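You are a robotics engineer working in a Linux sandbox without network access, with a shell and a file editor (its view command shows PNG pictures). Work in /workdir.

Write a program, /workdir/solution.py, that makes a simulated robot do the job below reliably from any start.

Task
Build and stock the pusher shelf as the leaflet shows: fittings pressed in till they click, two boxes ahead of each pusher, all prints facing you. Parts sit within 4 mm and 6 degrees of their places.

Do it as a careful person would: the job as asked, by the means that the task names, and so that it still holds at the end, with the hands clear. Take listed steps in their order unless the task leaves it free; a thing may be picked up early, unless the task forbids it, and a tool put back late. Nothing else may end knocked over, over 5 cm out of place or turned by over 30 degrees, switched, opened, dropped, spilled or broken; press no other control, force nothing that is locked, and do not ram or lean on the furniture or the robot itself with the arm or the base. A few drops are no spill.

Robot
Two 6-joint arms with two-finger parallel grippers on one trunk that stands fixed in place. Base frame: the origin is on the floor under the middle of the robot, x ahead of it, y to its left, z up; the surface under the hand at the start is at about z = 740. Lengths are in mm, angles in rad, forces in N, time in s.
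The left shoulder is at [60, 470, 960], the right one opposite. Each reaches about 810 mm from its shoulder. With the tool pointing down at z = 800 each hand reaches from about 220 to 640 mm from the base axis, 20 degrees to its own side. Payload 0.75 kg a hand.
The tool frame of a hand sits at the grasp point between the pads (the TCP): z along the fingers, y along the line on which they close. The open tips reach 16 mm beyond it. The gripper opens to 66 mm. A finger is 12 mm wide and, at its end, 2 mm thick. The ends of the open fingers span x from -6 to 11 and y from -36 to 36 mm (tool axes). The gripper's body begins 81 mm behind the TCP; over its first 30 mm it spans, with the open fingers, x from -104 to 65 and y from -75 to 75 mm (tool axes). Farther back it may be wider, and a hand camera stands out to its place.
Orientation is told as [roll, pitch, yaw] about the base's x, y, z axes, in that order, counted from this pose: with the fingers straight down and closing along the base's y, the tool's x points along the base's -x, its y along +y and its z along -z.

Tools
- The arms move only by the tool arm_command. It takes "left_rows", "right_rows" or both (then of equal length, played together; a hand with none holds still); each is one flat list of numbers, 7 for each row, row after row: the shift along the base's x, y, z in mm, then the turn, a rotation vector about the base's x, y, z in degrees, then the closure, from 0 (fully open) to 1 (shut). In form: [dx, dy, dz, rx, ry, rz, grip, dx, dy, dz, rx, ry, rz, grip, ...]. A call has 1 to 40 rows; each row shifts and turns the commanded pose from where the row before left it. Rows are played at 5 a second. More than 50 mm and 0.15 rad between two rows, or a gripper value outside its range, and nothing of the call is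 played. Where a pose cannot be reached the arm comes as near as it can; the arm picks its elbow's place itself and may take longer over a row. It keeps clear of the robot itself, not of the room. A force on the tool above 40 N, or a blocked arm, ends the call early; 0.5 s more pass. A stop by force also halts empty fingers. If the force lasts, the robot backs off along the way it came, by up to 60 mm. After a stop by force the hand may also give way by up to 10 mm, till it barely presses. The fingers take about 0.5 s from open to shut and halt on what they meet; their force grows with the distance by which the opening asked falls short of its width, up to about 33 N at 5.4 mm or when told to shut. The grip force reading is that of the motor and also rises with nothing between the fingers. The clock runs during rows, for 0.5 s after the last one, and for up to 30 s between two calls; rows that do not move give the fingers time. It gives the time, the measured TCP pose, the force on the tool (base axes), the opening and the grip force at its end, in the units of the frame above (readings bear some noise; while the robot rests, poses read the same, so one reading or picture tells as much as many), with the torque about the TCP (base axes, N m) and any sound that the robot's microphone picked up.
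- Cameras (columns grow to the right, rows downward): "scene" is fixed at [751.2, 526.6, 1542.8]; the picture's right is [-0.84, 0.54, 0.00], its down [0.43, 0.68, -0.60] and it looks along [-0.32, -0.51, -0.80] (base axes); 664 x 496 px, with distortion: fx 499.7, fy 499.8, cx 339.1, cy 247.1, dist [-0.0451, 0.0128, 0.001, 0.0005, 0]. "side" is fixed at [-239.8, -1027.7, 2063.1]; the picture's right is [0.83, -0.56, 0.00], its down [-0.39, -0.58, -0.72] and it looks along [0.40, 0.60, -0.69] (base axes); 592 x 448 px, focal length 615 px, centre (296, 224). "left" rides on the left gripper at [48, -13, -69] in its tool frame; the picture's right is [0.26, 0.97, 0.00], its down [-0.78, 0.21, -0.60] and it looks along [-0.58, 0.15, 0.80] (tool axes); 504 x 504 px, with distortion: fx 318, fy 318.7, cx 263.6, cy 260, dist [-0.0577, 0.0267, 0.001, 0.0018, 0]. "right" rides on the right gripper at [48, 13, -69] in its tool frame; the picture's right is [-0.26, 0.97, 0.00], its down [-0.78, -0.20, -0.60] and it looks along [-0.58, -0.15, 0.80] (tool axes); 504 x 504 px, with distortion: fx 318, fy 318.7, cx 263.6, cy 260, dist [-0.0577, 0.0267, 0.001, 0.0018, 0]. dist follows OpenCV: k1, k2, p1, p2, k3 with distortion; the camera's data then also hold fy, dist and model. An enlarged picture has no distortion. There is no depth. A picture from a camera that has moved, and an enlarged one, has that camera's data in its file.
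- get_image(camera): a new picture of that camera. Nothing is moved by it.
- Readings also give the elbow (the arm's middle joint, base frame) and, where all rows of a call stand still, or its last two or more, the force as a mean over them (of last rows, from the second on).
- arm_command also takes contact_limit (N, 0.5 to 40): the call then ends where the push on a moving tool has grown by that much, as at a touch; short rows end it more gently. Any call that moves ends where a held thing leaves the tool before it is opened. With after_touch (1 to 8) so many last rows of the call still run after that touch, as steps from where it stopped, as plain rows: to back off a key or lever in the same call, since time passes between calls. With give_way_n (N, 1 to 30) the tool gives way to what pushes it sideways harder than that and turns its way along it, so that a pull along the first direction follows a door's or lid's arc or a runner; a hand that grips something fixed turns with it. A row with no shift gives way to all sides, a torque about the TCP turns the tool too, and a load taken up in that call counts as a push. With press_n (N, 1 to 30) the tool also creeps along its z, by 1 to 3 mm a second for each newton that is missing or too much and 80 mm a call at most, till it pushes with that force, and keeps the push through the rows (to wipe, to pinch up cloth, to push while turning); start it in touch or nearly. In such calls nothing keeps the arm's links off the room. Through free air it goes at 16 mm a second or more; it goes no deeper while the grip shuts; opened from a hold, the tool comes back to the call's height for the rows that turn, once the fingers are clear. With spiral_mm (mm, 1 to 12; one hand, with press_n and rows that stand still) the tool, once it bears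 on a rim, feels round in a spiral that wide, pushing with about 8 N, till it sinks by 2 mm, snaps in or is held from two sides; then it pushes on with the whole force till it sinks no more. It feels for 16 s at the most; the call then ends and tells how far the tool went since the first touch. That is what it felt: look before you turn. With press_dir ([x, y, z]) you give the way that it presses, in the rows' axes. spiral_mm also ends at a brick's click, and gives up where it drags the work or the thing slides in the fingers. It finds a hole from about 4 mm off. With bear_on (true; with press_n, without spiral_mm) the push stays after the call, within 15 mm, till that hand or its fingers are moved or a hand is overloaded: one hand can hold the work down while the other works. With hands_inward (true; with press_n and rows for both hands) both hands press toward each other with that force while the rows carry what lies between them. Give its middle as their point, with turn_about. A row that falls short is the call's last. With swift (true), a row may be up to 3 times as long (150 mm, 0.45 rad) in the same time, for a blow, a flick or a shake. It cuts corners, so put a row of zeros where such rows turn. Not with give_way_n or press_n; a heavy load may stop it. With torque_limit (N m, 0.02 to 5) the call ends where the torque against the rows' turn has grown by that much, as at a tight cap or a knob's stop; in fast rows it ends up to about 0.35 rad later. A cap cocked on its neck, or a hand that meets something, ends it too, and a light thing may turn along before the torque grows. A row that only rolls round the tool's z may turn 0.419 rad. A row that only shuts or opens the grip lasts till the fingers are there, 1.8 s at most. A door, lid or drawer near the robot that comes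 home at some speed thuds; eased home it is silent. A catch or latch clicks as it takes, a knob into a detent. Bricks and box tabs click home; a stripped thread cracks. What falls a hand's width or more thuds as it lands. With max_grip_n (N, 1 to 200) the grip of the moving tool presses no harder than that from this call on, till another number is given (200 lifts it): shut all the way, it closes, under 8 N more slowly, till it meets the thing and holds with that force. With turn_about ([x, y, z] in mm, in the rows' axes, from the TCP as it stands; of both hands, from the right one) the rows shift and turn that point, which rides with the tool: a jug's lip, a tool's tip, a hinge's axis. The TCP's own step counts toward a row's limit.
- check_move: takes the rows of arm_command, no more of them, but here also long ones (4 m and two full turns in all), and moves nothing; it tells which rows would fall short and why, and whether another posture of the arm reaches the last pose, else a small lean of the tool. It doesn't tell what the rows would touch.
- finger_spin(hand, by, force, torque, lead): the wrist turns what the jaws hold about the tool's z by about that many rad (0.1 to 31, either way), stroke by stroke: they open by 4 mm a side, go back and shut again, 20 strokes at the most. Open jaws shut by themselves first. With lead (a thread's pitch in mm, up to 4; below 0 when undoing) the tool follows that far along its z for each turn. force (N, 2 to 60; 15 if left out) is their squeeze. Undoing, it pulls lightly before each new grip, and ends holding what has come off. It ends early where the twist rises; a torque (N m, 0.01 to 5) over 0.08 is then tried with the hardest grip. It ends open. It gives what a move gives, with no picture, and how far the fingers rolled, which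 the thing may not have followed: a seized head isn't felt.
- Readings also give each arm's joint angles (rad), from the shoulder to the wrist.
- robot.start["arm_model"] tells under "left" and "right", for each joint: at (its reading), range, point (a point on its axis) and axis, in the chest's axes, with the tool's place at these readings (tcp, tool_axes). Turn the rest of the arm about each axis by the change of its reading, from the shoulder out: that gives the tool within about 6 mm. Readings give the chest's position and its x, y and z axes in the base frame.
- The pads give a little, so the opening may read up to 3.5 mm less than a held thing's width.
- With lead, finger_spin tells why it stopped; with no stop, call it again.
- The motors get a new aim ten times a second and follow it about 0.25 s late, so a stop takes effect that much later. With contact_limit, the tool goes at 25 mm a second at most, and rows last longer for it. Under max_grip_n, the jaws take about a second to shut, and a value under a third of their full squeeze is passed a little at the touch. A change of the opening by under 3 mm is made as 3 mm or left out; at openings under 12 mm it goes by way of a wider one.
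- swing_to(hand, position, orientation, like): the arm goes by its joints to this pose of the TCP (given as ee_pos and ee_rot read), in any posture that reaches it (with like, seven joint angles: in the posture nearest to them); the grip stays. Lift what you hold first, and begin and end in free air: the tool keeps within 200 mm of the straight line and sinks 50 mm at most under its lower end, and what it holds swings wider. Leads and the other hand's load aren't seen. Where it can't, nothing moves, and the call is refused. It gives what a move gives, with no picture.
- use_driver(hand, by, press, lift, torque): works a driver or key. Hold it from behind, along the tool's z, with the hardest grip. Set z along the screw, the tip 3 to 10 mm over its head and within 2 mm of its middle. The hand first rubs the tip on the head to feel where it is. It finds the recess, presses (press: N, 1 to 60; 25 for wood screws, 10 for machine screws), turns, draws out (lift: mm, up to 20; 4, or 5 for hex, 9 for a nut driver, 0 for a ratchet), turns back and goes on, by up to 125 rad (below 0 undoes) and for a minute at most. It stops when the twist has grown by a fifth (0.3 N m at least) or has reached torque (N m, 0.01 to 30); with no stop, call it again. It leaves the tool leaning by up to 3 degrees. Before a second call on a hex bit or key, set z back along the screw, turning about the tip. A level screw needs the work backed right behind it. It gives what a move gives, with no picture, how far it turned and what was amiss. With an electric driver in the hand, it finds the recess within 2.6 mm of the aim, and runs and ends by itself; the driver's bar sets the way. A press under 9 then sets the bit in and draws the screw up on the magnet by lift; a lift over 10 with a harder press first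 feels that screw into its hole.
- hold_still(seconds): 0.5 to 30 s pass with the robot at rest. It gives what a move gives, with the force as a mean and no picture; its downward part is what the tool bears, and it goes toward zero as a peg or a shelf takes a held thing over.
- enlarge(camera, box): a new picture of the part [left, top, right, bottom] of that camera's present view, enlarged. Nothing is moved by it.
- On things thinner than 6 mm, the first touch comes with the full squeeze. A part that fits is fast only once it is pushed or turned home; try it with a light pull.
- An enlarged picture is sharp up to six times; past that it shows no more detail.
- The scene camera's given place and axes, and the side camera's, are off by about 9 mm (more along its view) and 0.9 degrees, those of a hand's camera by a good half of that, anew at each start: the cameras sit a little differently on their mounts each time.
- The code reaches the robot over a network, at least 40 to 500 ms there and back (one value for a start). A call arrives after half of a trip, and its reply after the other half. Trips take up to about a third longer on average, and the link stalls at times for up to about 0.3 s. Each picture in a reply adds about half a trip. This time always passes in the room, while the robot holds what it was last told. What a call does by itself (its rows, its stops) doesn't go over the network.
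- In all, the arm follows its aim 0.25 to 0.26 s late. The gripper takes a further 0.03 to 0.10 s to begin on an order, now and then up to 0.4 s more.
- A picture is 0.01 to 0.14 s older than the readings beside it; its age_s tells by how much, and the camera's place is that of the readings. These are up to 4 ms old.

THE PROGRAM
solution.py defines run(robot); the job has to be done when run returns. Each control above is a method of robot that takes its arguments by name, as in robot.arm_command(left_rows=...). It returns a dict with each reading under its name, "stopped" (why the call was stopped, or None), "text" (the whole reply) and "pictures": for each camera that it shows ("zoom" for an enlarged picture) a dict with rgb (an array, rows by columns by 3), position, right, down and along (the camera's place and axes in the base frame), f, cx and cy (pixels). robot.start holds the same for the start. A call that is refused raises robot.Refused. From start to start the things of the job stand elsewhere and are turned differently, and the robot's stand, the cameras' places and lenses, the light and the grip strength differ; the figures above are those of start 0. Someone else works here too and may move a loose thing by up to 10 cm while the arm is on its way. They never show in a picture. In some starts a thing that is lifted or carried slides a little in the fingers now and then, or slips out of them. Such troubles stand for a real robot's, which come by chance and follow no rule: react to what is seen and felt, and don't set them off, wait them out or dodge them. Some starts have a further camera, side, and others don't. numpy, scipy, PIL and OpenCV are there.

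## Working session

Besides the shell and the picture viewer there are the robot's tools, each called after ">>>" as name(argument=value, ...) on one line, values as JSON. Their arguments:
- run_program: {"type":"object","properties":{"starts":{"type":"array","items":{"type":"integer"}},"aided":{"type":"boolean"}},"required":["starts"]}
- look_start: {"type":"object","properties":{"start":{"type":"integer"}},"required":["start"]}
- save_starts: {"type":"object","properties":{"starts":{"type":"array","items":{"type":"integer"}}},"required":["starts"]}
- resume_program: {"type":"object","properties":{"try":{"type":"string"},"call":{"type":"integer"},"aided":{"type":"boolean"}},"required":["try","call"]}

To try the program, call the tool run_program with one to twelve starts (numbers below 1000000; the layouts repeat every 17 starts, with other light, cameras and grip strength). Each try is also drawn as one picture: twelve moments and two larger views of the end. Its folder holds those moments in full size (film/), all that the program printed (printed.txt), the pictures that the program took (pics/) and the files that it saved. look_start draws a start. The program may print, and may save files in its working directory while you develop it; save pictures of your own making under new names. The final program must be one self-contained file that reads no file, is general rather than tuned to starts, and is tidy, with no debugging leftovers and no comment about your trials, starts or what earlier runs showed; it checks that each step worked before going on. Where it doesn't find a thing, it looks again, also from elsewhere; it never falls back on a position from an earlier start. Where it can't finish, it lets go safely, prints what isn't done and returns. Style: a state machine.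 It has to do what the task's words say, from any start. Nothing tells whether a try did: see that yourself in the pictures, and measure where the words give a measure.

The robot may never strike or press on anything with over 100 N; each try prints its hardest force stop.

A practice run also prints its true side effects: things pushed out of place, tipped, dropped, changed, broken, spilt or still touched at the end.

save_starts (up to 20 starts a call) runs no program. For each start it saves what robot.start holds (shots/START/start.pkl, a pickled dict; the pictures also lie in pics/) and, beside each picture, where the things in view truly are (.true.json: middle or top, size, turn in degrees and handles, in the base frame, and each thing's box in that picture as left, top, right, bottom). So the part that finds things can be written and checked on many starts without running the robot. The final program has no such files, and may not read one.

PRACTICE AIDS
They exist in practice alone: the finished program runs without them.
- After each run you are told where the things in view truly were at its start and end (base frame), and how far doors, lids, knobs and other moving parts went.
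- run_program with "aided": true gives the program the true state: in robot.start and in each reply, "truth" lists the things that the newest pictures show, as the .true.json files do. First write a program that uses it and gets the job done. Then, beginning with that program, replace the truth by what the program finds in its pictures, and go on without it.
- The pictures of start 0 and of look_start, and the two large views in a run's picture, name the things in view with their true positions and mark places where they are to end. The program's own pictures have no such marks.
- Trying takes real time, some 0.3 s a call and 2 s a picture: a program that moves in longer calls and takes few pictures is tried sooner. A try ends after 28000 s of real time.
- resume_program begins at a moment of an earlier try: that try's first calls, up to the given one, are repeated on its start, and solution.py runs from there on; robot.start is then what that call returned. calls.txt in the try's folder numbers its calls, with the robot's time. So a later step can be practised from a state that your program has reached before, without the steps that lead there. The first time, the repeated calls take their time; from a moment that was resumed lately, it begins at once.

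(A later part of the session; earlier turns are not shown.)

```bash
cd /workdir && cat src/c_vision.py
```

```text
# ------------------------------------------------------------------------------------------------ vision

def sample(image, pixels):
    """An image's values at a grid of pixels."""
    return cv2.remap(image, pixels.astype(np.float32), None, cv2.INTER_LINEAR, borderMode=cv2.BORDER_REPLICATE).astype(np.float32)


class View:
    """A picture of a hand camera, with the camera's pose and the pixels that the fingers leave free."""

    FINGER_HULLS = ([(x, y, 16) for x in (-2, 8.5) for y in (0, 2)] + [(x, y, -32) for x in (-19, 18) for y in (3.5, 23)],
                    [(x, y, z) for x, z in ((18, -30), (-19, -32), (25, -38), (27, -48), (-22, -50)) for y in (4, 25)])

    def __init__(self, picture, arm):
        self.side, self.joints = arm.side, arm.joints - arm.offsets
        self.pose = arm.tool @ arm.mount
        self.image = np.ascontiguousarray(picture["rgb"], np.uint8)
        self.focal = np.array([picture["f"], picture.get("fy", picture["f"])])
        self.centre = np.array([picture["cx"], picture["cy"]])
        self.distortion = picture.get("dist")
        hidden = np.zeros(self.image.shape[:2], np.uint8)
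        for side, hull in itertools.product((1, -1), self.FINGER_HULLS):
            corners = apply(invert(arm.mount), (np.array(hull) + [0, arm.width / 2, 0]) * [1, side, 1])
            pixels = corners[:, :2] / np.maximum(corners[:, 2:], 6) * self.focal + self.centre
            cv2.fillConvexPoly(hidden, cv2.convexHull(pixels.astype(np.int32)), 1)
        self.free = np.pad(1 - cv2.dilate(hidden, np.ones((5, 5), np.uint8))[1:-1, 1:-1], 1)
        self.others = NOTHING

    def without(self, things):
        """The same view with the pixels of these things blanked out."""
        view = copy.copy(self)
        view.free = self.free.copy()
        for corners in (corners for thing in things for corners in thing.hull.grown(1.5).corners()):
            if apply(invert(self.pose), corners)[:, Z].min() > 20:
                cv2.fillConvexPoly(view.free, cv2.convexHull(self.project(corners).astype(np.int32)), 0)
        return view

    def pixels(self, points):
        """Where points of the camera's frame appear."""
        flat = points[..., :2] / np.maximum(points[..., 2:], 1.0)
        if self.distortion is not None:
            k1, k2, p1, p2 = self.distortion[:4]
            x, y = flat[..., :1], flat[..., 1:]
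            r = np.minimum(x * x + y * y, 2.0)
            flat = flat * (1 + k1 * r + k2 * r * r) + np.concatenate(
                [2 * p1 * x * y + p2 * (r + 2 * x * x), p1 * (r + 2 * y * y) + 2 * p2 * x * y], -1)
        return flat * self.focal + self.centre

    def project(self, points):
        return self.pixels(apply(invert(self.pose), points))

    def rays(self, pixels):
        """The directions in which pixels look."""
        points = np.column_stack([(pixels - self.centre) / self.focal, np.ones(len(pixels))])
        points[:, :2] += (pixels - self.pixels(points)) / self.focal
        return unit(points @ self.pose[:3, :3].T)

    def shows(self, points):
        pixels = np.round(self.project(points)).astype(int)
        inside = np.clip(pixels, 3, np.array(self.free.shape[::-1]) - 4)
        ahead = (points - self.pose[:3, 3]) @ self.pose[:3, Z] > 20
        return ahead & (inside == pixels).all(-1) & (self.free[inside[..., 1], inside[..., 0]] > 0)

    def colours(self, points):
        """The colours at a grid of points."""
        return sample(self.image, self.project(points))

    def edges_near(self, start, end, step, reach):
        """For each piece of an outline: its normal, and the offsets and strengths of the best edges along it."""
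        normal = unit((end - start)[:, ::-1] * [1, -1])
        offsets = np.arange(-int(reach) - 4, int(reach) + 5)
        along = start[:, None] + np.linspace(0.05, 0.95, 7)[:, None] * (end - start)[:, None]
        grid = (along[:, :, None] + offsets[:, None] * normal[:, None, None]).reshape(len(start), -1, 2)
        profile, free = (sample(image, grid).reshape(len(start), 7, len(offsets), -1) for image in (self.image, self.free))
        profile = profile.mean(1)
        slope = gaussian_filter1d(profile, 1.0, axis=1, order=1) / (profile.mean(2, keepdims=True) + 20)
        tint = step - step.mean(1, keepdims=True)
        signed = np.maximum(*((slope * way[:, None]).sum(-1) for way in (unit(step), unit(tint) * (norm(tint) > 0.2)[:, None]))).clip(0)
        strength = np.where(norm(step)[:, None] > 0.24, signed, norm(slope)) / np.sqrt(3)
        before, here, after = strength[:, 3:-5], strength[:, 4:-4], strength[:, 5:-3]
        clear = free.min(1)[..., 0] > 0
        peaks = np.where((here > before) & (here >= after) & clear[:, 2:-6] & clear[:, 6:-2], here, 0)
        best = np.arange(len(start))[:, None], np.argsort(-peaks, 1)[:, :4]
        between_pixels = 0.5 * (before - after) / np.minimum(before - 2 * here + after, -1e-9)
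        return normal, offsets[4:-4][best[1]] + between_pixels[best].clip(-0.5, 0.5), peaks[best]


Match = namedtuple("Match", "support extent")


def best_change(values, slopes, offsets, belief, blur, weights, reach, starts):
    """The change of the values that lays most pieces on edges, sought from several random starts.

    Each piece moves along its normal by its slopes; the edges near it lie at the offsets.
    """
    unity = np.eye(len(values))
    scatter = np.linalg.inv(unity + slopes.T @ slopes * (2 * len(values) / len(slopes) / reach ** 2))
    changes = np.random.default_rng(0).multivariate_normal(0 * values, scatter, starts) * (np.arange(starts) > 1)[:, None]
    for widths in np.geomspace(reach / np.resize([2, 7, 4], starts), reach / 7, 7):
        errors, sigma = offsets - (changes @ slopes.T)[..., None], np.maximum(widths[:, None], blur)
        shares = belief * np.exp(-0.5 * (errors / sigma[..., None]) ** 2)
        totals = shares.sum(-1) + 0.1
        merits = np.log(totals) @ weights - ((values + changes) ** 2).sum(1)
        pull = 0.5 * weights / totals / sigma ** 2
        information = (slopes.T * (pull * (totals - 0.1))[:, None]) @ slopes + unity
        changes += np.linalg.solve(information, ((pull * (shares * errors).sum(-1)) @ slopes - values - changes)[..., None])[..., 0]
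    return changes[merits.argmax()]


def fit(views, things, place, spread, reaches, around=(), faint=0.015, initial=0.0, thorough=False):
    """Fits the outlines of things to the edges in the views.

    place(values) sets the poses of things and views; spread tells how far from zero each value may be.
    A thorough fit tries many starts, and asks of an edge that it be about as strong as expected.
    The match gives, for each view and thing, the share of the outline that lies on edges, and its extent.
    """
    spread = np.array(spread, float)
    values = initial / spread
    for reach in reaches:
        place(values * spread)
        scene = join([thing.parts for thing in (*things, *around)]) + TABLE_TOP
        pairs = [(i, j, *thing.outline(view, scene + view.others)) for i, view in enumerate(views)
                 for j, thing in enumerate(things)]
        pairs = [pair for pair in pairs if len(pair[2])]
        support, extent = np.zeros((2, len(views), len(things)))
        if not pairs:
            return Match(support, extent)

        middles = [(start + end) / 2 for _, _, start, end, _ in pairs]

        def seen_at(trial):
            place(trial * spread)
            cameras = [invert(view.pose) for view in views]
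            return [apply(cameras[i] @ things[j].pose, points) for (i, j, *_), points in zip(pairs, middles)]

        nudged = [seen_at(values + 1e-3 * nudge) for nudge in np.eye(len(values))]
        found = []
        for k, ((i, j, start, end, step), points) in enumerate(zip(pairs, seen_at(values))):
            normal, offsets, strengths = views[i].edges_near(*views[i].project(apply(things[j].pose, [start, end])), step, reach)
            moved = views[i].pixels(np.array([trial[k] for trial in nudged])) - views[i].pixels(points)
            blur = np.hypot(0.6, 0.3 * views[i].focal[0] / points[:, Z])
            found.append(((moved * normal).sum(-1).T / 1e-3, offsets, strengths, blur, norm(step), np.full(len(step), i * len(things) + j)))
        slopes, offsets, strengths, blur, contrast, owner = map(np.concatenate, zip(*found))
        weights = np.minimum(0.25 + contrast, 1)
        belief, strict = (strengths ** 2 / (strengths ** 2 + least ** 2) for least in (faint, np.maximum(faint, 0.12 * contrast[:, None])))
        change = best_change(values, slopes, offsets, strict if thorough else belief, blur, weights, reach, 48 if thorough else 1)
        values += change
    place(values * spread)
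    errors = offsets - (slopes @ change)[:, None]
    on_edge = (belief * np.exp(-0.5 * (errors / (1.5 * blur[:, None])) ** 2)).max(1)
    np.add.at(support.ravel(), owner, weights * on_edge)
    np.add.at(extent.ravel(), owner, weights)
    return Match(support, extent)


def share(match, index=0):
    """How much of a thing's outline lies on edges; a short outline counts for less."""
    return match.support[:, index].sum() / (match.extent[:, index].sum() + 3)


def hues(image):
    """For each name of a colour, where the picture has it."""
    brightness = image.max(-1)
    greys = (image.min(-1) > 0.8 * brightness) & (brightness > 70) & (brightness < 250)
    grey = np.median(image[greys], 0) if greys.sum() > 500 else np.full(3, 180.0)
    hue, saturation, value = cv2.split(cv2.cvtColor((image / grey).astype(np.float32), cv2.COLOR_RGB2HSV))
    lit, warm = value > 0.3, (hue > 5) & (hue < 50)
    return {"dark": (value < 0.5) & (saturation < 0.3), "pale": (value > 0.5) & (saturation < 0.22),
            "wood": lit & warm & (hue > 22) & (saturation > 0.2) & (saturation < 0.62),
            "yellow": lit & (hue > 42) & (hue < 70) & (saturation > 0.5),
            "orange": lit & warm & (hue < 34) & (saturation > 0.52),
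            "teal": lit & (hue > 155) & (hue < 205) & (saturation > 0.3),
            "purple": lit & (hue > 245) & (hue < 305) & (saturation > 0.28)}


class Chart:
    """Views laid flat over a part of the table, at any height, to search them for shapes."""

    CELL, STOREY = 2.5, 4.5
    Eye = namedtuple("Eye", "pose focal shows")

    def __init__(self, views, low, high):
        self.views, self.layers = views, {}
        self.x, self.y = np.meshgrid(*(np.arange(a, b, self.CELL) for a, b in zip(low, high)))

    @staticmethod
    def edges(colours):
        """The edges in a picture, each as twice its angle in a complex number."""
        flat = np.log(colours + 20)
        flat -= cv2.GaussianBlur(flat, (0, 0), 2)
        slope = cv2.Sobel(flat, -1, 1, 0, scale=1 / 8) + 1j * cv2.Sobel(flat, -1, 0, 1, scale=1 / 8)
        power = (abs(slope) ** 2).sum(-1)
        return (slope ** 2).sum(-1) / (power + cv2.GaussianBlur(power, (0, 0), 1.5) + 0.02 ** 2)

    def layer(self, level, hue=None):
        """The mean over the views, at the height of a storey, of the edges or of where a hue is."""
        if (level, hue) not in self.layers:
            points = np.dstack([self.x, self.y, np.full_like(self.x, TABLE + level * self.STOREY)])
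            sums, total = 0, 0.1
            for view in self.views:
                rays = points - view.pose[:3, 3]
                weight = view.shows(points) * abs(rays[..., Z]) * 300.0 ** 2 / norm(rays) ** 3
                values = sample(hues(view.image)[hue].astype(np.float32), view.project(points)) if hue else self.edges(view.colours(points))
                sums, total = sums + weight * values, total + weight
            self.layers[level, hue] = (sums / total).astype(np.float32 if hue else np.complex64)
        return self.layers[level, hue]

    def stencil(self, thing):
        """The level edges of a thing that show from above: their middles, directions and weights."""
        found = []
        for x, y in itertools.product((-140, 140), repeat=2):
            eye = self.Eye(shift(x, y, TABLE + 400), [900.0], lambda points: np.ones(len(points), bool))
            start, end, step = thing.outline(eye, thing.parts + TABLE_TOP)
            start, end = apply(thing.pose, start), apply(thing.pose, end)
            level = abs(unit(end - start)[:, Z]) < 0.3
            found.append(((start + end)[level] / 2, np.where(abs(unit(end - start)[level, Y]) > 0.7, 1, -1),
                          np.minimum(0.25 + norm(step[level]), 1)))
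        return map(np.concatenate, zip(*found))

    def search(self, kind, rest, count):
        """The likeliest poses of a kind of thing that lies in a given way."""
        thing = Thing(kind, shift(z=TABLE) @ rest)
        points, signs, weights = self.stencil(thing)
        levels = np.round((points[:, Z] - TABLE) / self.STOREY).astype(int)
        radius = int(norm(points[:, :2]).max() / self.CELL) + 2
        yaws = np.linspace(0, 2 * np.pi, 4 * min(radius, 26), endpoint=False)
        best, best_yaw = np.zeros((2,) + self.x.shape, np.float32)
        for yaw in yaws:
            score = 0
            for level in (level for level in set(levels) if weights[levels == level].sum() > 0.06 * weights.sum()):
                here = levels == level
                cells = np.round(apply(turn(Z, yaw), points[here]) / self.CELL).astype(int) + radius
                kernel = np.zeros((2 * radius + 1,) * 2, np.float32)
                np.add.at(kernel, (cells[:, Y], cells[:, X]), (signs * weights)[here] / weights.sum())
                aligned = (self.layer(level) * np.complex64(np.exp(-2j * yaw))).real
                score = score + cv2.filter2D(np.ascontiguousarray(aligned), -1, kernel, borderType=cv2.BORDER_CONSTANT)
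            best_yaw[score > best] = yaw
            best = np.maximum(best, score)
        height, patch = (0.8 * (points[:, Z].max() - TABLE), radius - 8) if kind in BOX_LOOKS else (9, radius // 3)
        best *= np.clip(2 * cv2.blur(self.layer(round(height / self.STOREY), thing.shape.hue), (patch, patch)), 0, 1)
        rows, columns = np.nonzero((best == cv2.dilate(best, np.ones((7, 7)))) & (best > 0.04))
        return [on_table(self.x[cell], self.y[cell], best_yaw[cell]) @ rest
                for cell in sorted(zip(rows, columns), key=lambda cell: -best[cell])[:count]]


def slid(pose, values):
    """A pose shifted along the table and turned about the upright through its origin."""
    return make_pose(turn(Z, values[2])[:3, :3] @ pose[:3, :3], pose[:3, 3] + [*values[:2], 0])


def settle(views, thing, around=(), reaches=(7, 4, 3)):
    """Slides a thing on the table, or moves a propped one freely, until it fits the views, each of which may be a little off."""
    start, cameras = thing.pose, np.array([view.pose for view in views]).reshape(-1, 4, 4)
    pivot, length, free = thing.shape.parts.poses[0], thing.shape.length, thing.is_propped
    spread = [*(4 + 4 * length), *(0.06 + 0.1 * length)] if free else [6, 6, 0.12]

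    def place(values):
        own, errors = np.split(values, [len(spread)])
< truncated lines 261-286 >
...ack, front, np.linspace(0.15, 0.85, 4))):
                points = start + marks[:, None] * (end - start)
                found.append((points[:-1], points[1:], np.full((len(marks) - 1, 3), float(side))))
        return [np.concatenate(column) for column in zip(*found)]


def moved_mount(mount, values):
    """A camera's mount shifted, and turned about the fingertips."""
    return shift(*TIP) @ twist(values) @ shift(*-TIP) @ mount


def calibrate_mount(arm, widths):
    """Finds the camera's place on the hand from views of the fingers at several widths."""
    nominal = arm.mount

    def place(values):
        arm.mount = moved_mount(nominal, values)
        for view in widths:
            view.pose, view.free[:] = arm.mount, 1

    return fit(list(widths), [FingerEdges(widths)], place, [4, 4, 4, 0.006, 0.006, 0.006], (50, 30, 20, 10, 6, 3, 3), faint=0.05)


def calibration(arms, views, things, leeway):
    """The unknowns of a calibration: the things, the joints' offsets and what is left of the cameras' error."""
    offsets = np.array([arm.offsets for arm in arms.values()])
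    mounts, starts = [arm.mount for arm in arms.values()], [thing.pose for thing in things]
    owners = np.array([list(arms).index(view.side) for view in views])
    joints = np.array([view.joints for view in views])
    spread = np.concatenate([np.tile(np.array([25, 25, 0.08]) * leeway, len(things)),
                             np.tile([0.03 * leeway] * 6 + [0.2] * 3 + [0.006] * 3, len(arms)),
                             np.tile([0.5] * 3 + [0.002] * 3, len(views))])

    def place(values):
        slides, errors, own = np.split(values, np.cumsum([3 * len(things), 12 * len(arms)]))
        for thing, start, slide in zip(things, starts, slides.reshape(-1, 3)):
            thing.pose = slid(start, slide)
        cameras = np.zeros((len(views), 4, 4))
        for k, (arm, error) in enumerate(zip(arms.values(), errors.reshape(-1, 12))):
            arm.offsets, arm.mount = offsets[k] + error[:6], moved_mount(mounts[k], error[6:])
            cameras[owners == k] = tool_pose(arm.side, joints[owners == k] + arm.offsets) @ arm.mount
        for view, pose in zip(views, cameras @ twist(own.reshape(-1, 6))):
            view.pose = pose

    return place, spread


def sight_deck(views, *hints):
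    """Where the deck seems to be in each view that shows it; the views need not be calibrated."""
    sightings = {}
    for view in (view for view in views if hints or view.shows(np.array([[540.0, 0.0, TABLE]]))[0]):
        least, camera = 0.55, view.pose
        poses = Chart([view], (330, -300), (800, 320)).search("slab", np.eye(4), 2)
        for start in (*hints, *poses, *(pose @ turn(Z, np.pi / 2) for pose in poses)):
            slab = Thing("slab", start)

            def place(values):
                view.pose = start @ twist(values) @ invert(start) @ camera

            found = share(fit([view], [slab], place, [25, 25, 20, 0.05, 0.05, 0.05], (30, 20, 12, 8, 5, 3), faint=0.05))
            if found > least and view.shows(slab.hull.corners()[0, 1::2]).sum() > 2:
                least, sightings[view] = found, camera @ invert(view.pose) @ start
        view.pose = camera
    return sightings


def agreed(sightings):
    """The pose on the table that the sightings agree on best, and those near it, turned the same way round."""
    poses = np.array(list(sightings.values()))
    askew = yaw_of(poses)[:, None] - yaw_of(poses)
    apart = norm(poses[:, None, :2, 3] - poses[:, :2, 3]) + 150 * abs(np.sin(askew))
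    middle = apart.sum(1).argmin()
    near = {view: pose @ turn(Z, np.pi * (np.cos(angle) < 0))
            for view, pose, angle, off in zip(sightings, poses, askew[middle], apart[middle]) if off < 130}
    return on_table(*poses[middle, :2, 3], yaw_of(poses[middle])), near


def calibrate_on_deck(arms, start, sightings):
    """Calibrates the joints, given about where the deck is and where it seems to be in several views; gives the deck."""
    slab = Thing("slab", start)
    corners = slab.shape.hull.corners()[0, 1::2]
    seen = {view: view.project(apply(pose, corners)) for view, pose in sightings.items()}
    views = list(seen)
    place, spread = calibration(arms, views, [slab], 1.0)

    def errors(values, scale):
        place(values * spread)
        misses = np.array([(view.project(apply(slab.pose, corners)) - pixels).ravel() / 2 for view, pixels in seen.items()])
        return np.concatenate([values, (misses / np.hypot(1, norm(misses) / scale)[:, None]).ravel()])

    values = np.zeros(len(spread))
    for scale in (25, 10, 5):
        values = least_squares(errors, values, args=[scale], max_nfev=6).x
    place(values * spread)
    fit(views, [slab], *calibration(arms, views, [slab], 0.7), (12, 8, 5), faint=0.05)
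    decks = [Thing("deck", slab.pose @ turn(Z, flip)) for flip in (0, np.pi)]
    return max(decks, key=lambda deck: share(settle(views, deck, reaches=(3, 3))))


def best_views(views, thing, count=4):
    """The views that show most of a thing, from nearest."""
    corners = thing.hull.corners().reshape(-1, 3)
    merit = np.array([view.shows(corners).mean() ** 2 / norm(corners.mean(0) - view.pose[:3, 3]) for view in views])
    return [views[i] for i in np.argsort(-merit)[:count] if merit[i] > 0]


def likeness(views, thing):
    """How well the light and dark of a thing, and the green tint of a clear one, agree with the views."""
    sums, tints = np.zeros(3), []
    for view in views:
        corners = view.project(thing.hull.corners().reshape(-1, 3))
        cell = max(1.0, 1.5 * view.focal[0] / norm(thing.pose[:3, 3] - view.pose[:3, 3]))
        low = np.maximum(corners.min(0) - 8 * cell, 0)
        high = np.maximum(np.minimum(corners.max(0) + 8 * cell, view.free.shape[::-1]), low + 2 * cell)
        pixels = np.dstack(np.meshgrid(*(np.arange(a, b, cell) for a, b in zip(low, high))))
        _, drawn = (thing.parts + TABLE_TOP).trace(view.pose[:3, 3], view.rays(pixels.reshape(-1, 2)))
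        seen, free = sample(view.image, pixels), sample(view.free, pixels)
        inside = np.zeros_like(free)
        cv2.fillConvexPoly(inside, cv2.convexHull(((corners - low) / cell).astype(np.int32)), 1)
        inside = cv2.dilate(inside, np.ones((7, 7))) * cv2.erode(free, np.ones((5, 5))) > 0
        drawn, seen = np.log(drawn.reshape(seen.shape)), np.log(seen + 20)
        tinted, greenness = (drawn @ [-2, 1, 1] > 0.03) & (thing.parts.looks[-1, 3] < 1), seen @ [-2, 1, 1]
        if min((inside & tinted).sum(), (inside & ~tinted).sum()) > 100:
            tints.append(np.median(greenness[inside & tinted]) - np.median(greenness[inside & ~tinted]))
        drawn, seen = (np.tanh(8 * (cv2.GaussianBlur(image, (0, 0), 0.8) - cv2.GaussianBlur(image, (0, 0), 3)))[inside]
                       for image in (drawn, seen))
        sums += [(drawn * seen).sum(), (drawn * drawn).sum(), (seen * seen).sum()]
    return sums[0] / np.sqrt((sums[1] + 5) * (sums[2] + 5)) + 8 * np.clip(tints or 0, -0.05, 0.05).mean()


def merit_of(views, thing, around=()):
    """Fits a thing to its best views, and tells how likely it is to be there."""
    views = best_views(views, thing)
    return share(settle(views, thing, around)) * (0.5 + likeness(views, thing))


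def turned_about(thing):
    """The same thing the other way round, with its main block in the same place."""
    pivot = shift(*thing.parts.poses[0, :3, 3])
    return Thing(thing.kind, pivot @ turn(Z, np.pi) @ invert(pivot) @ thing.pose)


def candidates(chart, kind, rests, count):
    """Fitted guesses at where things of a kind lie, each with its merit."""
    things = [Thing(kind, pose) for rest in rests for pose in chart.search(kind, rest, count)]
    if kind not in (*BOX_LOOKS, "stand"):
        things += [turned_about(thing) for thing in things]
    return [(merit_of(chart.views, thing), thing) for thing in things]


def polished(views, thing):
    """The best fit among the poses that a long thing is easily mistaken in."""
    rivals = [Thing(thing.kind, thing.pose @ shift(*(slide * thing.shape.length))) for slide in (0, -10, 10, -22, 22)]
    best = max(rivals, key=lambda rival: merit_of(views, rival))
    return max((best, turned_about(best)), key=lambda rival: merit_of(views, rival))


def unexplained_edges(view, things):
    """The edges in a view, at half its size, less those that the known things account for."""
    free = view.without([thing for thing in things if thing.kind == "leaflet"]).free
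    edges = Chart.edges(cv2.pyrDown(view.image).astype(np.float32)) * cv2.erode(free, np.ones((5, 5)))[::2, ::2]
    scene, known = join([thing.parts for thing in things]) + TABLE_TOP, np.zeros(edges.shape + (2,), np.float32)
    for thing in things:
        for start, end in zip(*view.project(apply(thing.pose, thing.outline(view, scene)[:2])) / 2):
            normal = -complex(*unit(end - start)) ** 2
            cv2.line(known, start.round().astype(int), end.round().astype(int), (normal.real, normal.imag), 3)
    edges *= 1 - (np.exp(1j * np.angle(edges)) * (known @ [1, -1j])).real.clip(0, 1)
    return np.dstack([edges.real, edges.imag]).astype(np.float32)


class Swarm:
    """Finds a thing that has fallen and may lie anyhow: random poses are bred till they lie on unexplained edges."""

    BROOD = 40

    def __init__(self, views, kind, known, random):
        self.views, self.kind, self.shape, self.random = views, kind, SHAPES[kind], random
        self.pivot = self.shape.parts.poses[0]
        self.hull, self.solid = self.shape.hull.at(invert(self.pivot)), join([thing.hull for thing in known])
        self.corners = self.hull.corners().reshape(-1, 3)
        self.ends = apply(invert(self.pivot), self.shape.pieces(24))
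        self.edges = [unexplained_edges(view, known) for view in views]
        self.tints = [cv2.blur(hues(view.image)[self.shape.hue].astype(np.float32), (25, 25)) for view in views]

    def rate(self, poses, blur):
        """How well the outline lies on edges, and the body on its hue, at each pose of the pivot.

        A view counts for less where it shows the thing edge on, as a single line would then pass for all.
        """
        scores = tint = 0
        for view, edges, hue in zip(self.views, self.edges, self.tints):
            field = np.pad(np.tanh((1 + blur) * cv2.GaussianBlur(edges, (0, 0), blur))[1:-1, 1:-1], ((1, 1), (1, 1), (0, 0)))
            local = invert(view.pose) @ poses
            start, end = (view.pixels((points @ local[:, :3, :3].swapaxes(1, 2) + local[:, None, :3, 3]).astype(np.float32)) for points in self.ends)
            middles, ways = (start + end) / 2, (end - start) @ [1, 1j]
            spokes = (middles - middles.mean(1, keepdims=True)) @ [1, 1j]
            breadth = np.sqrt(abs((abs(spokes) ** 2).mean(1) - abs((spokes ** 2).mean(1))))
            aligned = -(sample(field, middles / 2) @ [1, -1j] * ways ** 2 / (abs(ways) ** 2 + 16)).real
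            scores += aligned @ norm(self.ends[1] - self.ends[0]) * breadth / (breadth + 6)
            tint += sample(hue, middles).mean(1) / len(self.views)
        return scores * np.minimum(tint, 0.3 if self.shape.hue == "pale" else 0.45)

    def lifted(self, poses, heights):
        """The poses raised, where need be, till the lowest corner is at these heights over the table."""
        lowest = (poses[:, Z, :3] @ self.corners.T).min(1) + poses[:, Z, 3]
        return shift(z=np.maximum(TABLE + heights - lowest, 0)) @ poses

    def scatter(self, centre, count):
        """Random poses about a place, most of them low and nearly as on the table."""
        random = self.random
        tilts = random.normal(0, (0, 0, 0, 1, 1, 0), (count, 6)) * random.choice([0.05, 0.15, 0.3, 0.8], (count, 1))
        rests = make_pose(random.choice(self.shape.rests, count)[:, :3, :3], np.zeros((count, 3)))
        poses = on_table(*random.normal(centre, 70, (count, 2)).T, random.uniform(0, 2 * np.pi, count)) @ twist(tilts) @ rests
        return self.lifted(poses, random.choice([0, 0, 0, 0, 14, 14, 28, 50, 82], count))

    def fittest(self, poses, scores, count):
        """The best of the poses that are not deep inside other things, no two of them alike."""
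        poses = poses[np.argsort(-scores * np.clip(1.4 + self.hull.at(poses).gap(self.solid, 1) / 10, 0, 1))]
        marks = np.array([apply(pose, self.corners).ravel() for pose in poses])
        return poses[~np.tril(cdist(marks, marks, "chebyshev") < 8, -1).any(1)][:count]

    def search(self, centre, count):
        """The likeliest things near a place."""
        random, length = self.random, self.shape.length
        flips = np.array([np.eye(4)] * 12 + [turn(axis, np.pi) for axis in (X, Y, Z)] + tipped(length.argmax(), 90, -90))
        batches = (self.scatter(centre, 20000) for _ in range(8))
        poses = np.concatenate([batch[np.argsort(-self.rate(batch, 2.5))[:100]] for batch in batches])
        for blur in np.geomspace(2.5, 0.7, 12):
            parents = np.repeat(poses, self.BROOD, 0)
            steps = random.normal(0, (*(2 + 6 * length), *(0.03 + 0.15 * length)), (len(parents), 6)) * random.uniform(0, blur, (len(parents), 1))
            brood = self.lifted(parents @ twist(steps) @ random.choice(flips, len(parents)), -2)
            brood[::self.BROOD] = poses
            scores = self.rate(brood, blur).reshape(len(poses), -1)
            poses = self.fittest(brood[np.arange(0, len(brood), self.BROOD) + scores.argmax(1)], scores.max(1), int(110 * blur ** 2))
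        return [Thing(self.kind, pose @ invert(self.pivot)) for pose in poses[:count]]


def read_prints(views, box, around):
    """Turns the pose of a box so that the jar is upright on its front; tells how sure that is."""
    x, z = np.meshgrid(np.arange(-21, 22, 2.0), np.arange(3, 80, 2.0))
    prints = {-1: (abs(x) < 12) & (z > 35) & (z < 64), 1: (abs(x) < 15) & (z > 6) & (z < 34)}
    scene = join([thing.parts for thing in (box, *around)])
    poses = [box.pose @ shift(z=41) @ flip @ shift(z=-41) for flip in (np.eye(4), *(turn(k, np.pi) for k in (X, Y, Z)))]
    scores = 0.25 * np.array([pose[Z, Z] > 0.9 for pose in poses])
    for view, (k, pose), face in itertools.product(views, enumerate(poses), prints):
        points = apply(pose, np.dstack([x, np.full_like(x, 14.0 * face), z]))
        rays = (points - view.pose[:3, 3]).reshape(-1, 3)
        facing = -face * unit(rays.mean(0)) @ pose[:3, Y]
        if facing > 0.15:
            seen = view.shows(points).ravel() & ((scene + view.others).trace(view.pose[:3, 3], unit(rays))[0] > norm(rays) - 2)
            if seen.mean() > 0.6:
                whiteness = view.colours(points).min(-1).ravel()[seen]
                agreement = np.nan_to_num(np.corrcoef(whiteness, prints[face].ravel()[seen])[0, 1])
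                scores[k] += agreement * seen.mean() ** 2 * min(1.0, 700 * facing / norm(rays.mean(0)))
    box.pose = poses[scores.argmax()]
    return scores.max() - np.sort(scores)[-2]
```

```bash
cd /workdir && sed -n 255,290p src/c_vision.py
```

```text
    start, cameras = thing.pose, np.array([view.pose for view in views]).reshape(-1, 4, 4)
    pivot, length, free = thing.shape.parts.poses[0], thing.shape.length, thing.is_propped
    spread = [*(4 + 4 * length), *(0.06 + 0.1 * length)] if free else [6, 6, 0.12]

    def place(values):
        own, errors = np.split(values, [len(spread)])
        thing.pose = start @ pivot @ twist(own) @ invert(pivot) if free else slid(start, own)
        for view, pose in zip(views, cameras @ shift(*errors.reshape(-1, 3).T)):
            view.pose = pose

    match = fit(views, [thing], place, spread + [0.7] * 3 * len(views), reaches, around)
    for view, pose in zip(views, cameras):
        view.pose = pose
    return match


class FingerEdges:
    """The outline of the fingers near their tips, which shows where the hand's camera sits."""

    parts, pose = NOTHING, np.eye(4)

    def __init__(self, widths):
        self.widths = widths

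    def outline(self, view, scene):
        found = []
        for side in (1, -1):
            front, back, outer, front_root, back_root = (
                np.array([[8.2, 0, 16], [-1.4, -0.1, 16], [8.2, 2, 16], [14.1, 14.2, -13], [-14.6, 3.35, -21]])
                + [0, self.widths[view] / 2, 0]) * [1, side, 1]
            for start, end, marks in ((outer, front_root, np.linspace(0.05, 1, 6)), (back_root, back, np.linspace(0, 0.95, 6)),
                                      (back, front, np.linspace(0.15, 0.85, 4))):
                points = start + marks[:, None] * (end - start)
                found.append((points[:-1], points[1:], np.full((len(marks) - 1, 3), float(side))))
        return [np.concatenate(column) for column in zip(*found)]
```

```bash
cd /workdir && cat src/f_eyes.py
```

```text
# ----------------------------------------------------------------------------------------------- looking

FIXED = np.zeros(6)
ON_TABLE = np.array([4, 4, 0, 0, 0, 0.04])
IN_SLOT = np.array([1.5, 1.5, 1, 0.04, 0.015, 0.015])
BORNE = np.array([6, 6, 3, 0.02, 0.02, 0.12])
PROPPED = np.array([3, 3, 1.5, 0.03, 0.03, 0.04])
ON_DECK = np.array([2.5, 2.5, 2.5, 0.08, 0.04, 0.03])
IN_LANE = np.array([2.5, 0.7, 2.5, 0.012, 0.06, 0.012])
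JOINT_DRIFT = np.array([0.003, 0.003, 0.003, 0.006, 0.006, 0.006])
FAR, NEAR = (26, 16, 9, 5, 3), (18, 12, 12, 8, 5, 3, 3)
FOUND, SURE = 0.3, 0.45
# Pale and clear things are easily imagined in other things' edges, so more is asked of them.
LEAST_MERIT = {"track": 0.5, "divider": 0.7, "fence": 0.55, "strip": 0.55}

# Viewpoints of the left arm, mirrored for the right: x, y, azimuth, elevation, distance and roll.
DECK_VIEWS = ((0, 0, -10, 45, 380, 25), (0, 0, -85, 48, 340, -20), (0, 0, -125, 58, 350, 0), (0, 0, -45, 70, 330, 40))
CLOSE_VIEWS = ((0, 0, -30, 80, 360, 0), (0, 0, 15, 58, 340, 0), (0, 0, -85, 58, 340, 0))
TABLE_VIEWS = ((370, 60, -25, 78, 370, 0), (560, 60, -35, 62, 400, 0), (330, 330, 0, 80, 400, 0), (600, 340, 0, 68, 410, 0),
               (480, 430, -75, 85, 400, 0), (480, 230, -80, 62, 370, 0), (480, 330, 70, 65, 360, 0))
TABLE_REGION = np.array([[190.0, -520.0], [850.0, 580.0]])


class Eyes:
    """Takes pictures with the hand cameras and brings the world up to date from them."""

    def __init__(self, link, world):
        self.link, self.world, self.arms = link, world, world.arms
        self.misses = Counter()

    def look(self, arm, target=None, radius=110.0):
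        """A view from where the hand is; with a target, the part around it enlarged."""
        if target is None:
            picture = self.link.call("get_image", camera=arm.side)["pictures"][arm.side]
        else:
            lens = self.link.robot.start["pictures"][arm.side]
            x, y, depth = apply(invert(arm.tool @ arm.mount), target)
            size = min(lens["rgb"].shape[:2])
            half = np.clip(radius * lens["f"] / depth, 45, size / 2)
            column, row = np.clip(np.array([x, y]) * lens["f"] / depth + [lens["cx"], lens["cy"]], half, size - half)
            box = [int(edge) for edge in (column - half, row - half, column + half, row + half)]
            picture = self.link.call("enlarge", camera=arm.side, box=box)["pictures"]["zoom"]
        view, other = View(picture, arm), self.arms[OTHER[arm.side]]
        view.others = arm_blocks(other.side, other.joints, other.width)
        return view

    def measure(self, views, freedoms, reaches, steady=None):
        """Fits things, each with its freedom, and the drift of the joints, except those of a steady arm.

        Gives the share of each outline that fits.  Nothing is changed if the first thing is not there.
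        """
        world, things = self.world, list(freedoms)
        starts = np.array([world.likely_pose(thing) for thing in things])
        pivots = np.array([make_pose(start[:3, :3], TIP) if thing in world.holders
                           else shift(*thing.shape.hull.at(start).corners().mean((0, 1))) for thing, start in zip(things, starts)])
        spreads = np.array([FIXED if side == steady else JOINT_DRIFT for side in self.arms] + list(freedoms.values()))
        initial = np.array([arm.offsets - arm.usual_offsets for arm in self.arms.values()] + [FIXED] * len(things))
        free = spreads > 0

        def place(values):
            motions = initial.copy()
            motions[free] = values
            for arm, drift in zip(self.arms.values(), motions):
                arm.offsets = arm.usual_offsets + drift
            for view in views:
                arm = self.arms[view.side]
                view.pose = tool_pose(arm.side, view.joints + arm.offsets) @ arm.mount
            world.set_local_poses(dict(zip(things, pivots @ twist(motions[2:]) @ invert(pivots) @ starts)))

        around = [thing for thing in world.things if thing not in freedoms]
        match = fit(views, things, place, spreads[free], reaches, around, initial=initial[free], thorough=True)
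        shares = {thing: share(match, index) for index, thing in enumerate(things)}
        if shares[things[0]] < FOUND:
            place(initial[free])
        world.set_local_poses({thing: start for thing, start in zip(things[1:], starts[1:])
                               if shares[thing] < (FOUND if thing in world.holders or thing.base else SURE)})
        return shares

    def freedom(self, thing):
        """How far a thing may have shifted and turned; the ends of the clear fence are too faint to trust."""
        world = self.world
        trust = np.array([0.4 if thing.kind == "fence" else 1, 1, 1, 1, 1, 1])
        if thing in world.holders:
            _, closing, along = abs(world.local_pose(thing)[:3, :3])
            return trust * np.append(2.5 - 2.1 * closing, 0.027 + 0.053 * closing - 0.015 * along)
        if thing.base is world.stand:
            return trust * IN_SLOT
        if thing.base and thing.kind in BOX_LOOKS:
            return IN_LANE
        return ON_DECK if thing.base else PROPPED if thing.is_propped else ON_TABLE

    def landmarks(self, views, *things):
        """Things, and the others near them that the views show, each with its freedom."""
        hulls = join([thing.hull for thing in things])
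        near = [thing for thing in self.world.things if thing.kind != "leaflet" and not (thing.base and thing.kind in BOX_LOOKS)
                and thing not in self.world.holders and thing.hull.gap(hulls, 80) < 80 and any(view.shows(thing.hull.corners()).any() for view in views)]
        return {thing: FIXED if thing.base and thing not in things else self.freedom(thing) for thing in (*things, *near)}

    def with_riders(self, thing):
        """A thing with a wide freedom, and what it carries."""
        return {thing: 1.5 * self.freedom(thing), **{rider: FIXED for rider in self.world.things if rider.base is thing}}

    def catch(self, views, thing):
        """Tries a thing at several poses near its own, as it may have slid, and keeps the one that fits best."""
        world = self.world
        steady = OTHER[world.holders[thing].side] if thing in world.holders else None
        freedoms = self.with_riders(thing)

        def present():
            return world.local_pose(thing), [arm.offsets for arm in self.arms.values()]

        def restore(pose, offsets):
            for arm, own in zip(self.arms.values(), offsets):
                arm.offsets = own
            world.set_local_poses({thing: pose})

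        pose, offsets = best = present()
        guesses = [guess for guess in pose @ shift(*thing.shape.slides.T) if freedoms[thing][Z] or abs(guess - pose)[Z, 3] < 2]
        if steady:
            guesses += list(shift(*TIP) @ turn(Y, np.array([-15, -8, 8, 15]) * DEG) @ shift(*-TIP) @ pose)
        least = FOUND
        for k, guess in enumerate(guesses):
            restore(guess, offsets)
            found = self.measure(views, freedoms, FAR, steady)[thing] - 0.09 * (k > 0)
            if found > least:
                least, best = found, present()
            if least > 0.8:
                break
        restore(*best)

    def confirm(self, views, *things, afresh=False):
        """Measures things among their neighbours; it is trouble if one is not about where it was."""
        shares = dict.fromkeys(things, 0) if afresh else self.measure(views, self.landmarks(views, *things), NEAR)
        doubtful = [thing for thing in things if shares[thing] < SURE]
        for thing in dict.fromkeys(thing.base if thing.base is self.world.stand else thing for thing in doubtful):
            self.catch(views, thing)
        if doubtful:
            shares = self.measure(views, self.landmarks(views, *things), NEAR)
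        for thing in things:
            if shares[thing] < FOUND:
                raise Trouble(f"the {thing.kind} is not where it was")

    # -- finding things

    def find(self, views, wanted, region, toppled=False, propped=False):
        """Searches a region for things that are not known yet, as many of each kind as are wanted.

        The more often a fallen thing was sought in vain, the less is asked of a guess at it.
        """
        world, wanted = self.world, Counter(wanted)
        chart = Chart([view.without(world.things) for view in views], *region)
        guesses = [guess for kind, count in wanted.items() for guess in
                   candidates(chart, kind, SHAPES[kind].rests[:2 if kind == "divider" else None if toppled else 1], 2 * count + 2)]
        strays = [thing for kind in wanted if propped for thing in Swarm(views, kind, world.things, world.random).search(region.mean(0), 14)]
        guesses += [(merit_of(views, thing, world.things), thing) for thing in strays]
        for merit, thing in sorted(guesses, key=lambda guess: 0.05 * (guess[1] in strays) - guess[0]):
            least = LEAST_MERIT.get(thing.kind, 0.5) * 0.9 * 0.85 ** self.misses[thing.kind] if thing in strays else LEAST_MERIT.get(thing.kind, 0)
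            if merit > max(least, FOUND) and wanted[thing.kind] > 0 and world.has_room_for(thing):
                wanted[thing.kind] -= 1
                world.things.append(thing if thing.kind in BOX_LOOKS or thing in strays else polished(chart.views, thing))
        if propped:
            self.misses = Counter({kind: self.misses[kind] + 1 for kind in +wanted})

    def audit(self, views):
        """Finds deck and stand anew, and forgets the parts on the table that the views show to be gone."""
        world = self.world
        for base in (world.deck, world.stand):
            self.follow(views, base)
        for thing in (thing for thing in world.loose if not thing.base):
            shown = [view for view in best_views(views, thing) if view.shows(thing.hull.corners()).mean() > 0.7]
            if len(shown) > 1 and self.measure(shown, self.landmarks(shown, thing), NEAR)[thing] * (0.5 + likeness(shown, thing)) < SURE:
                world.things.remove(thing)

    def follow(self, views, base):
        """Looks for the deck or the stand at and around its old place; what it carries goes along."""
        world, old = self.world, base.pose
        chart = Chart(views, old[:2, 3] - 240, old[:2, 3] + 240)
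        found = [rival.pose for merit, rival in candidates(chart, "slab" if base is world.deck else "stand", [np.eye(4)], 3) if merit > FOUND]
        best, least = old, FOUND
        for k, pose in enumerate([old, *found]):
            world.set_local_poses({base: pose @ turn(Z, np.pi * (pose[:2, X] @ old[:2, X] < 0))})
            shown = [view for view in best_views(views, base) if view.shows(base.hull.corners()).mean() > 0.6]
            if len(shown) > 1:
                merit = self.measure(shown, self.with_riders(base), FAR)[base] - 0.03 * (k > 0)
                if merit > least:
                    best, least = base.pose, merit
            elif k == 0:
                break
        world.set_local_poses({base: best})

    def find_stand_parts(self, views):
        """Finds which way round the stand is, by its flag, and what it holds."""
        stand = self.world.stand

        def yellowness(pose):
            card = apply(pose @ IN_STAND["flag"], [(x, 0, z) for x in (-12, 0, 12) for z in (35, 55, 75)])
            return sum((view.shows(card) & hues(view.image)["yellow"][tuple(view.project(card).astype(int).clip(0, 500).T[::-1])]).sum()
                       for view in views)

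        stand.pose = max((stand.pose, stand.pose @ turn(Z, np.pi)), key=yellowness)
        self.world.expect_in_stand(IN_STAND)

    def find_leaflet(self, views):
        """The leaflet's board stands behind the deck; if it is not seen, it is taken to be right behind it."""
        world = self.world
        back, (x, y) = world.deck.hull.corners()[..., X].max(), world.deck.pose[:2, 3]
        chart = Chart([view.without(world.things) for view in views], (x + 60, y - 200), (x + 330, y + 200))
        boards = [Thing("leaflet", on_table(*pose[:2, 3], FACING_ROBOT + wrap(2 * (yaw_of(pose) - FACING_ROBOT)) / 2))
                  for pose in chart.search("leaflet", np.eye(4), 4)]
        guesses = [(share(settle(best_views(views, board, 5), board, reaches=(20, 12, 7, 4, 3))), board) for board in boards]
        guesses = [(found, board) for found, board in guesses if found > 0.45 and board.pose[X, 3] > back]
        world.things.append(max(guesses, key=lambda guess: guess[0])[1] if guesses
                            else Thing("leaflet", on_table(back + 50, y, FACING_ROBOT)))

    def recalibrate(self, views):
        """Calibrates the arms on the things that show best; tells how well the deck fits for the worse arm."""
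        things = [thing for thing in self.world.things if thing.kind in ("deck", "stand", *BOX_LOOKS)]
        match = fit(views, things, *calibration(self.arms, views, things, 0.5), (8, 5, 3, 3))
        for arm in self.arms.values():
            arm.usual_offsets = arm.offsets
        sides = np.array([view.side for view in views])
        return min(share(Match(*(part[sides == side] for part in match))) for side in self.arms)
```

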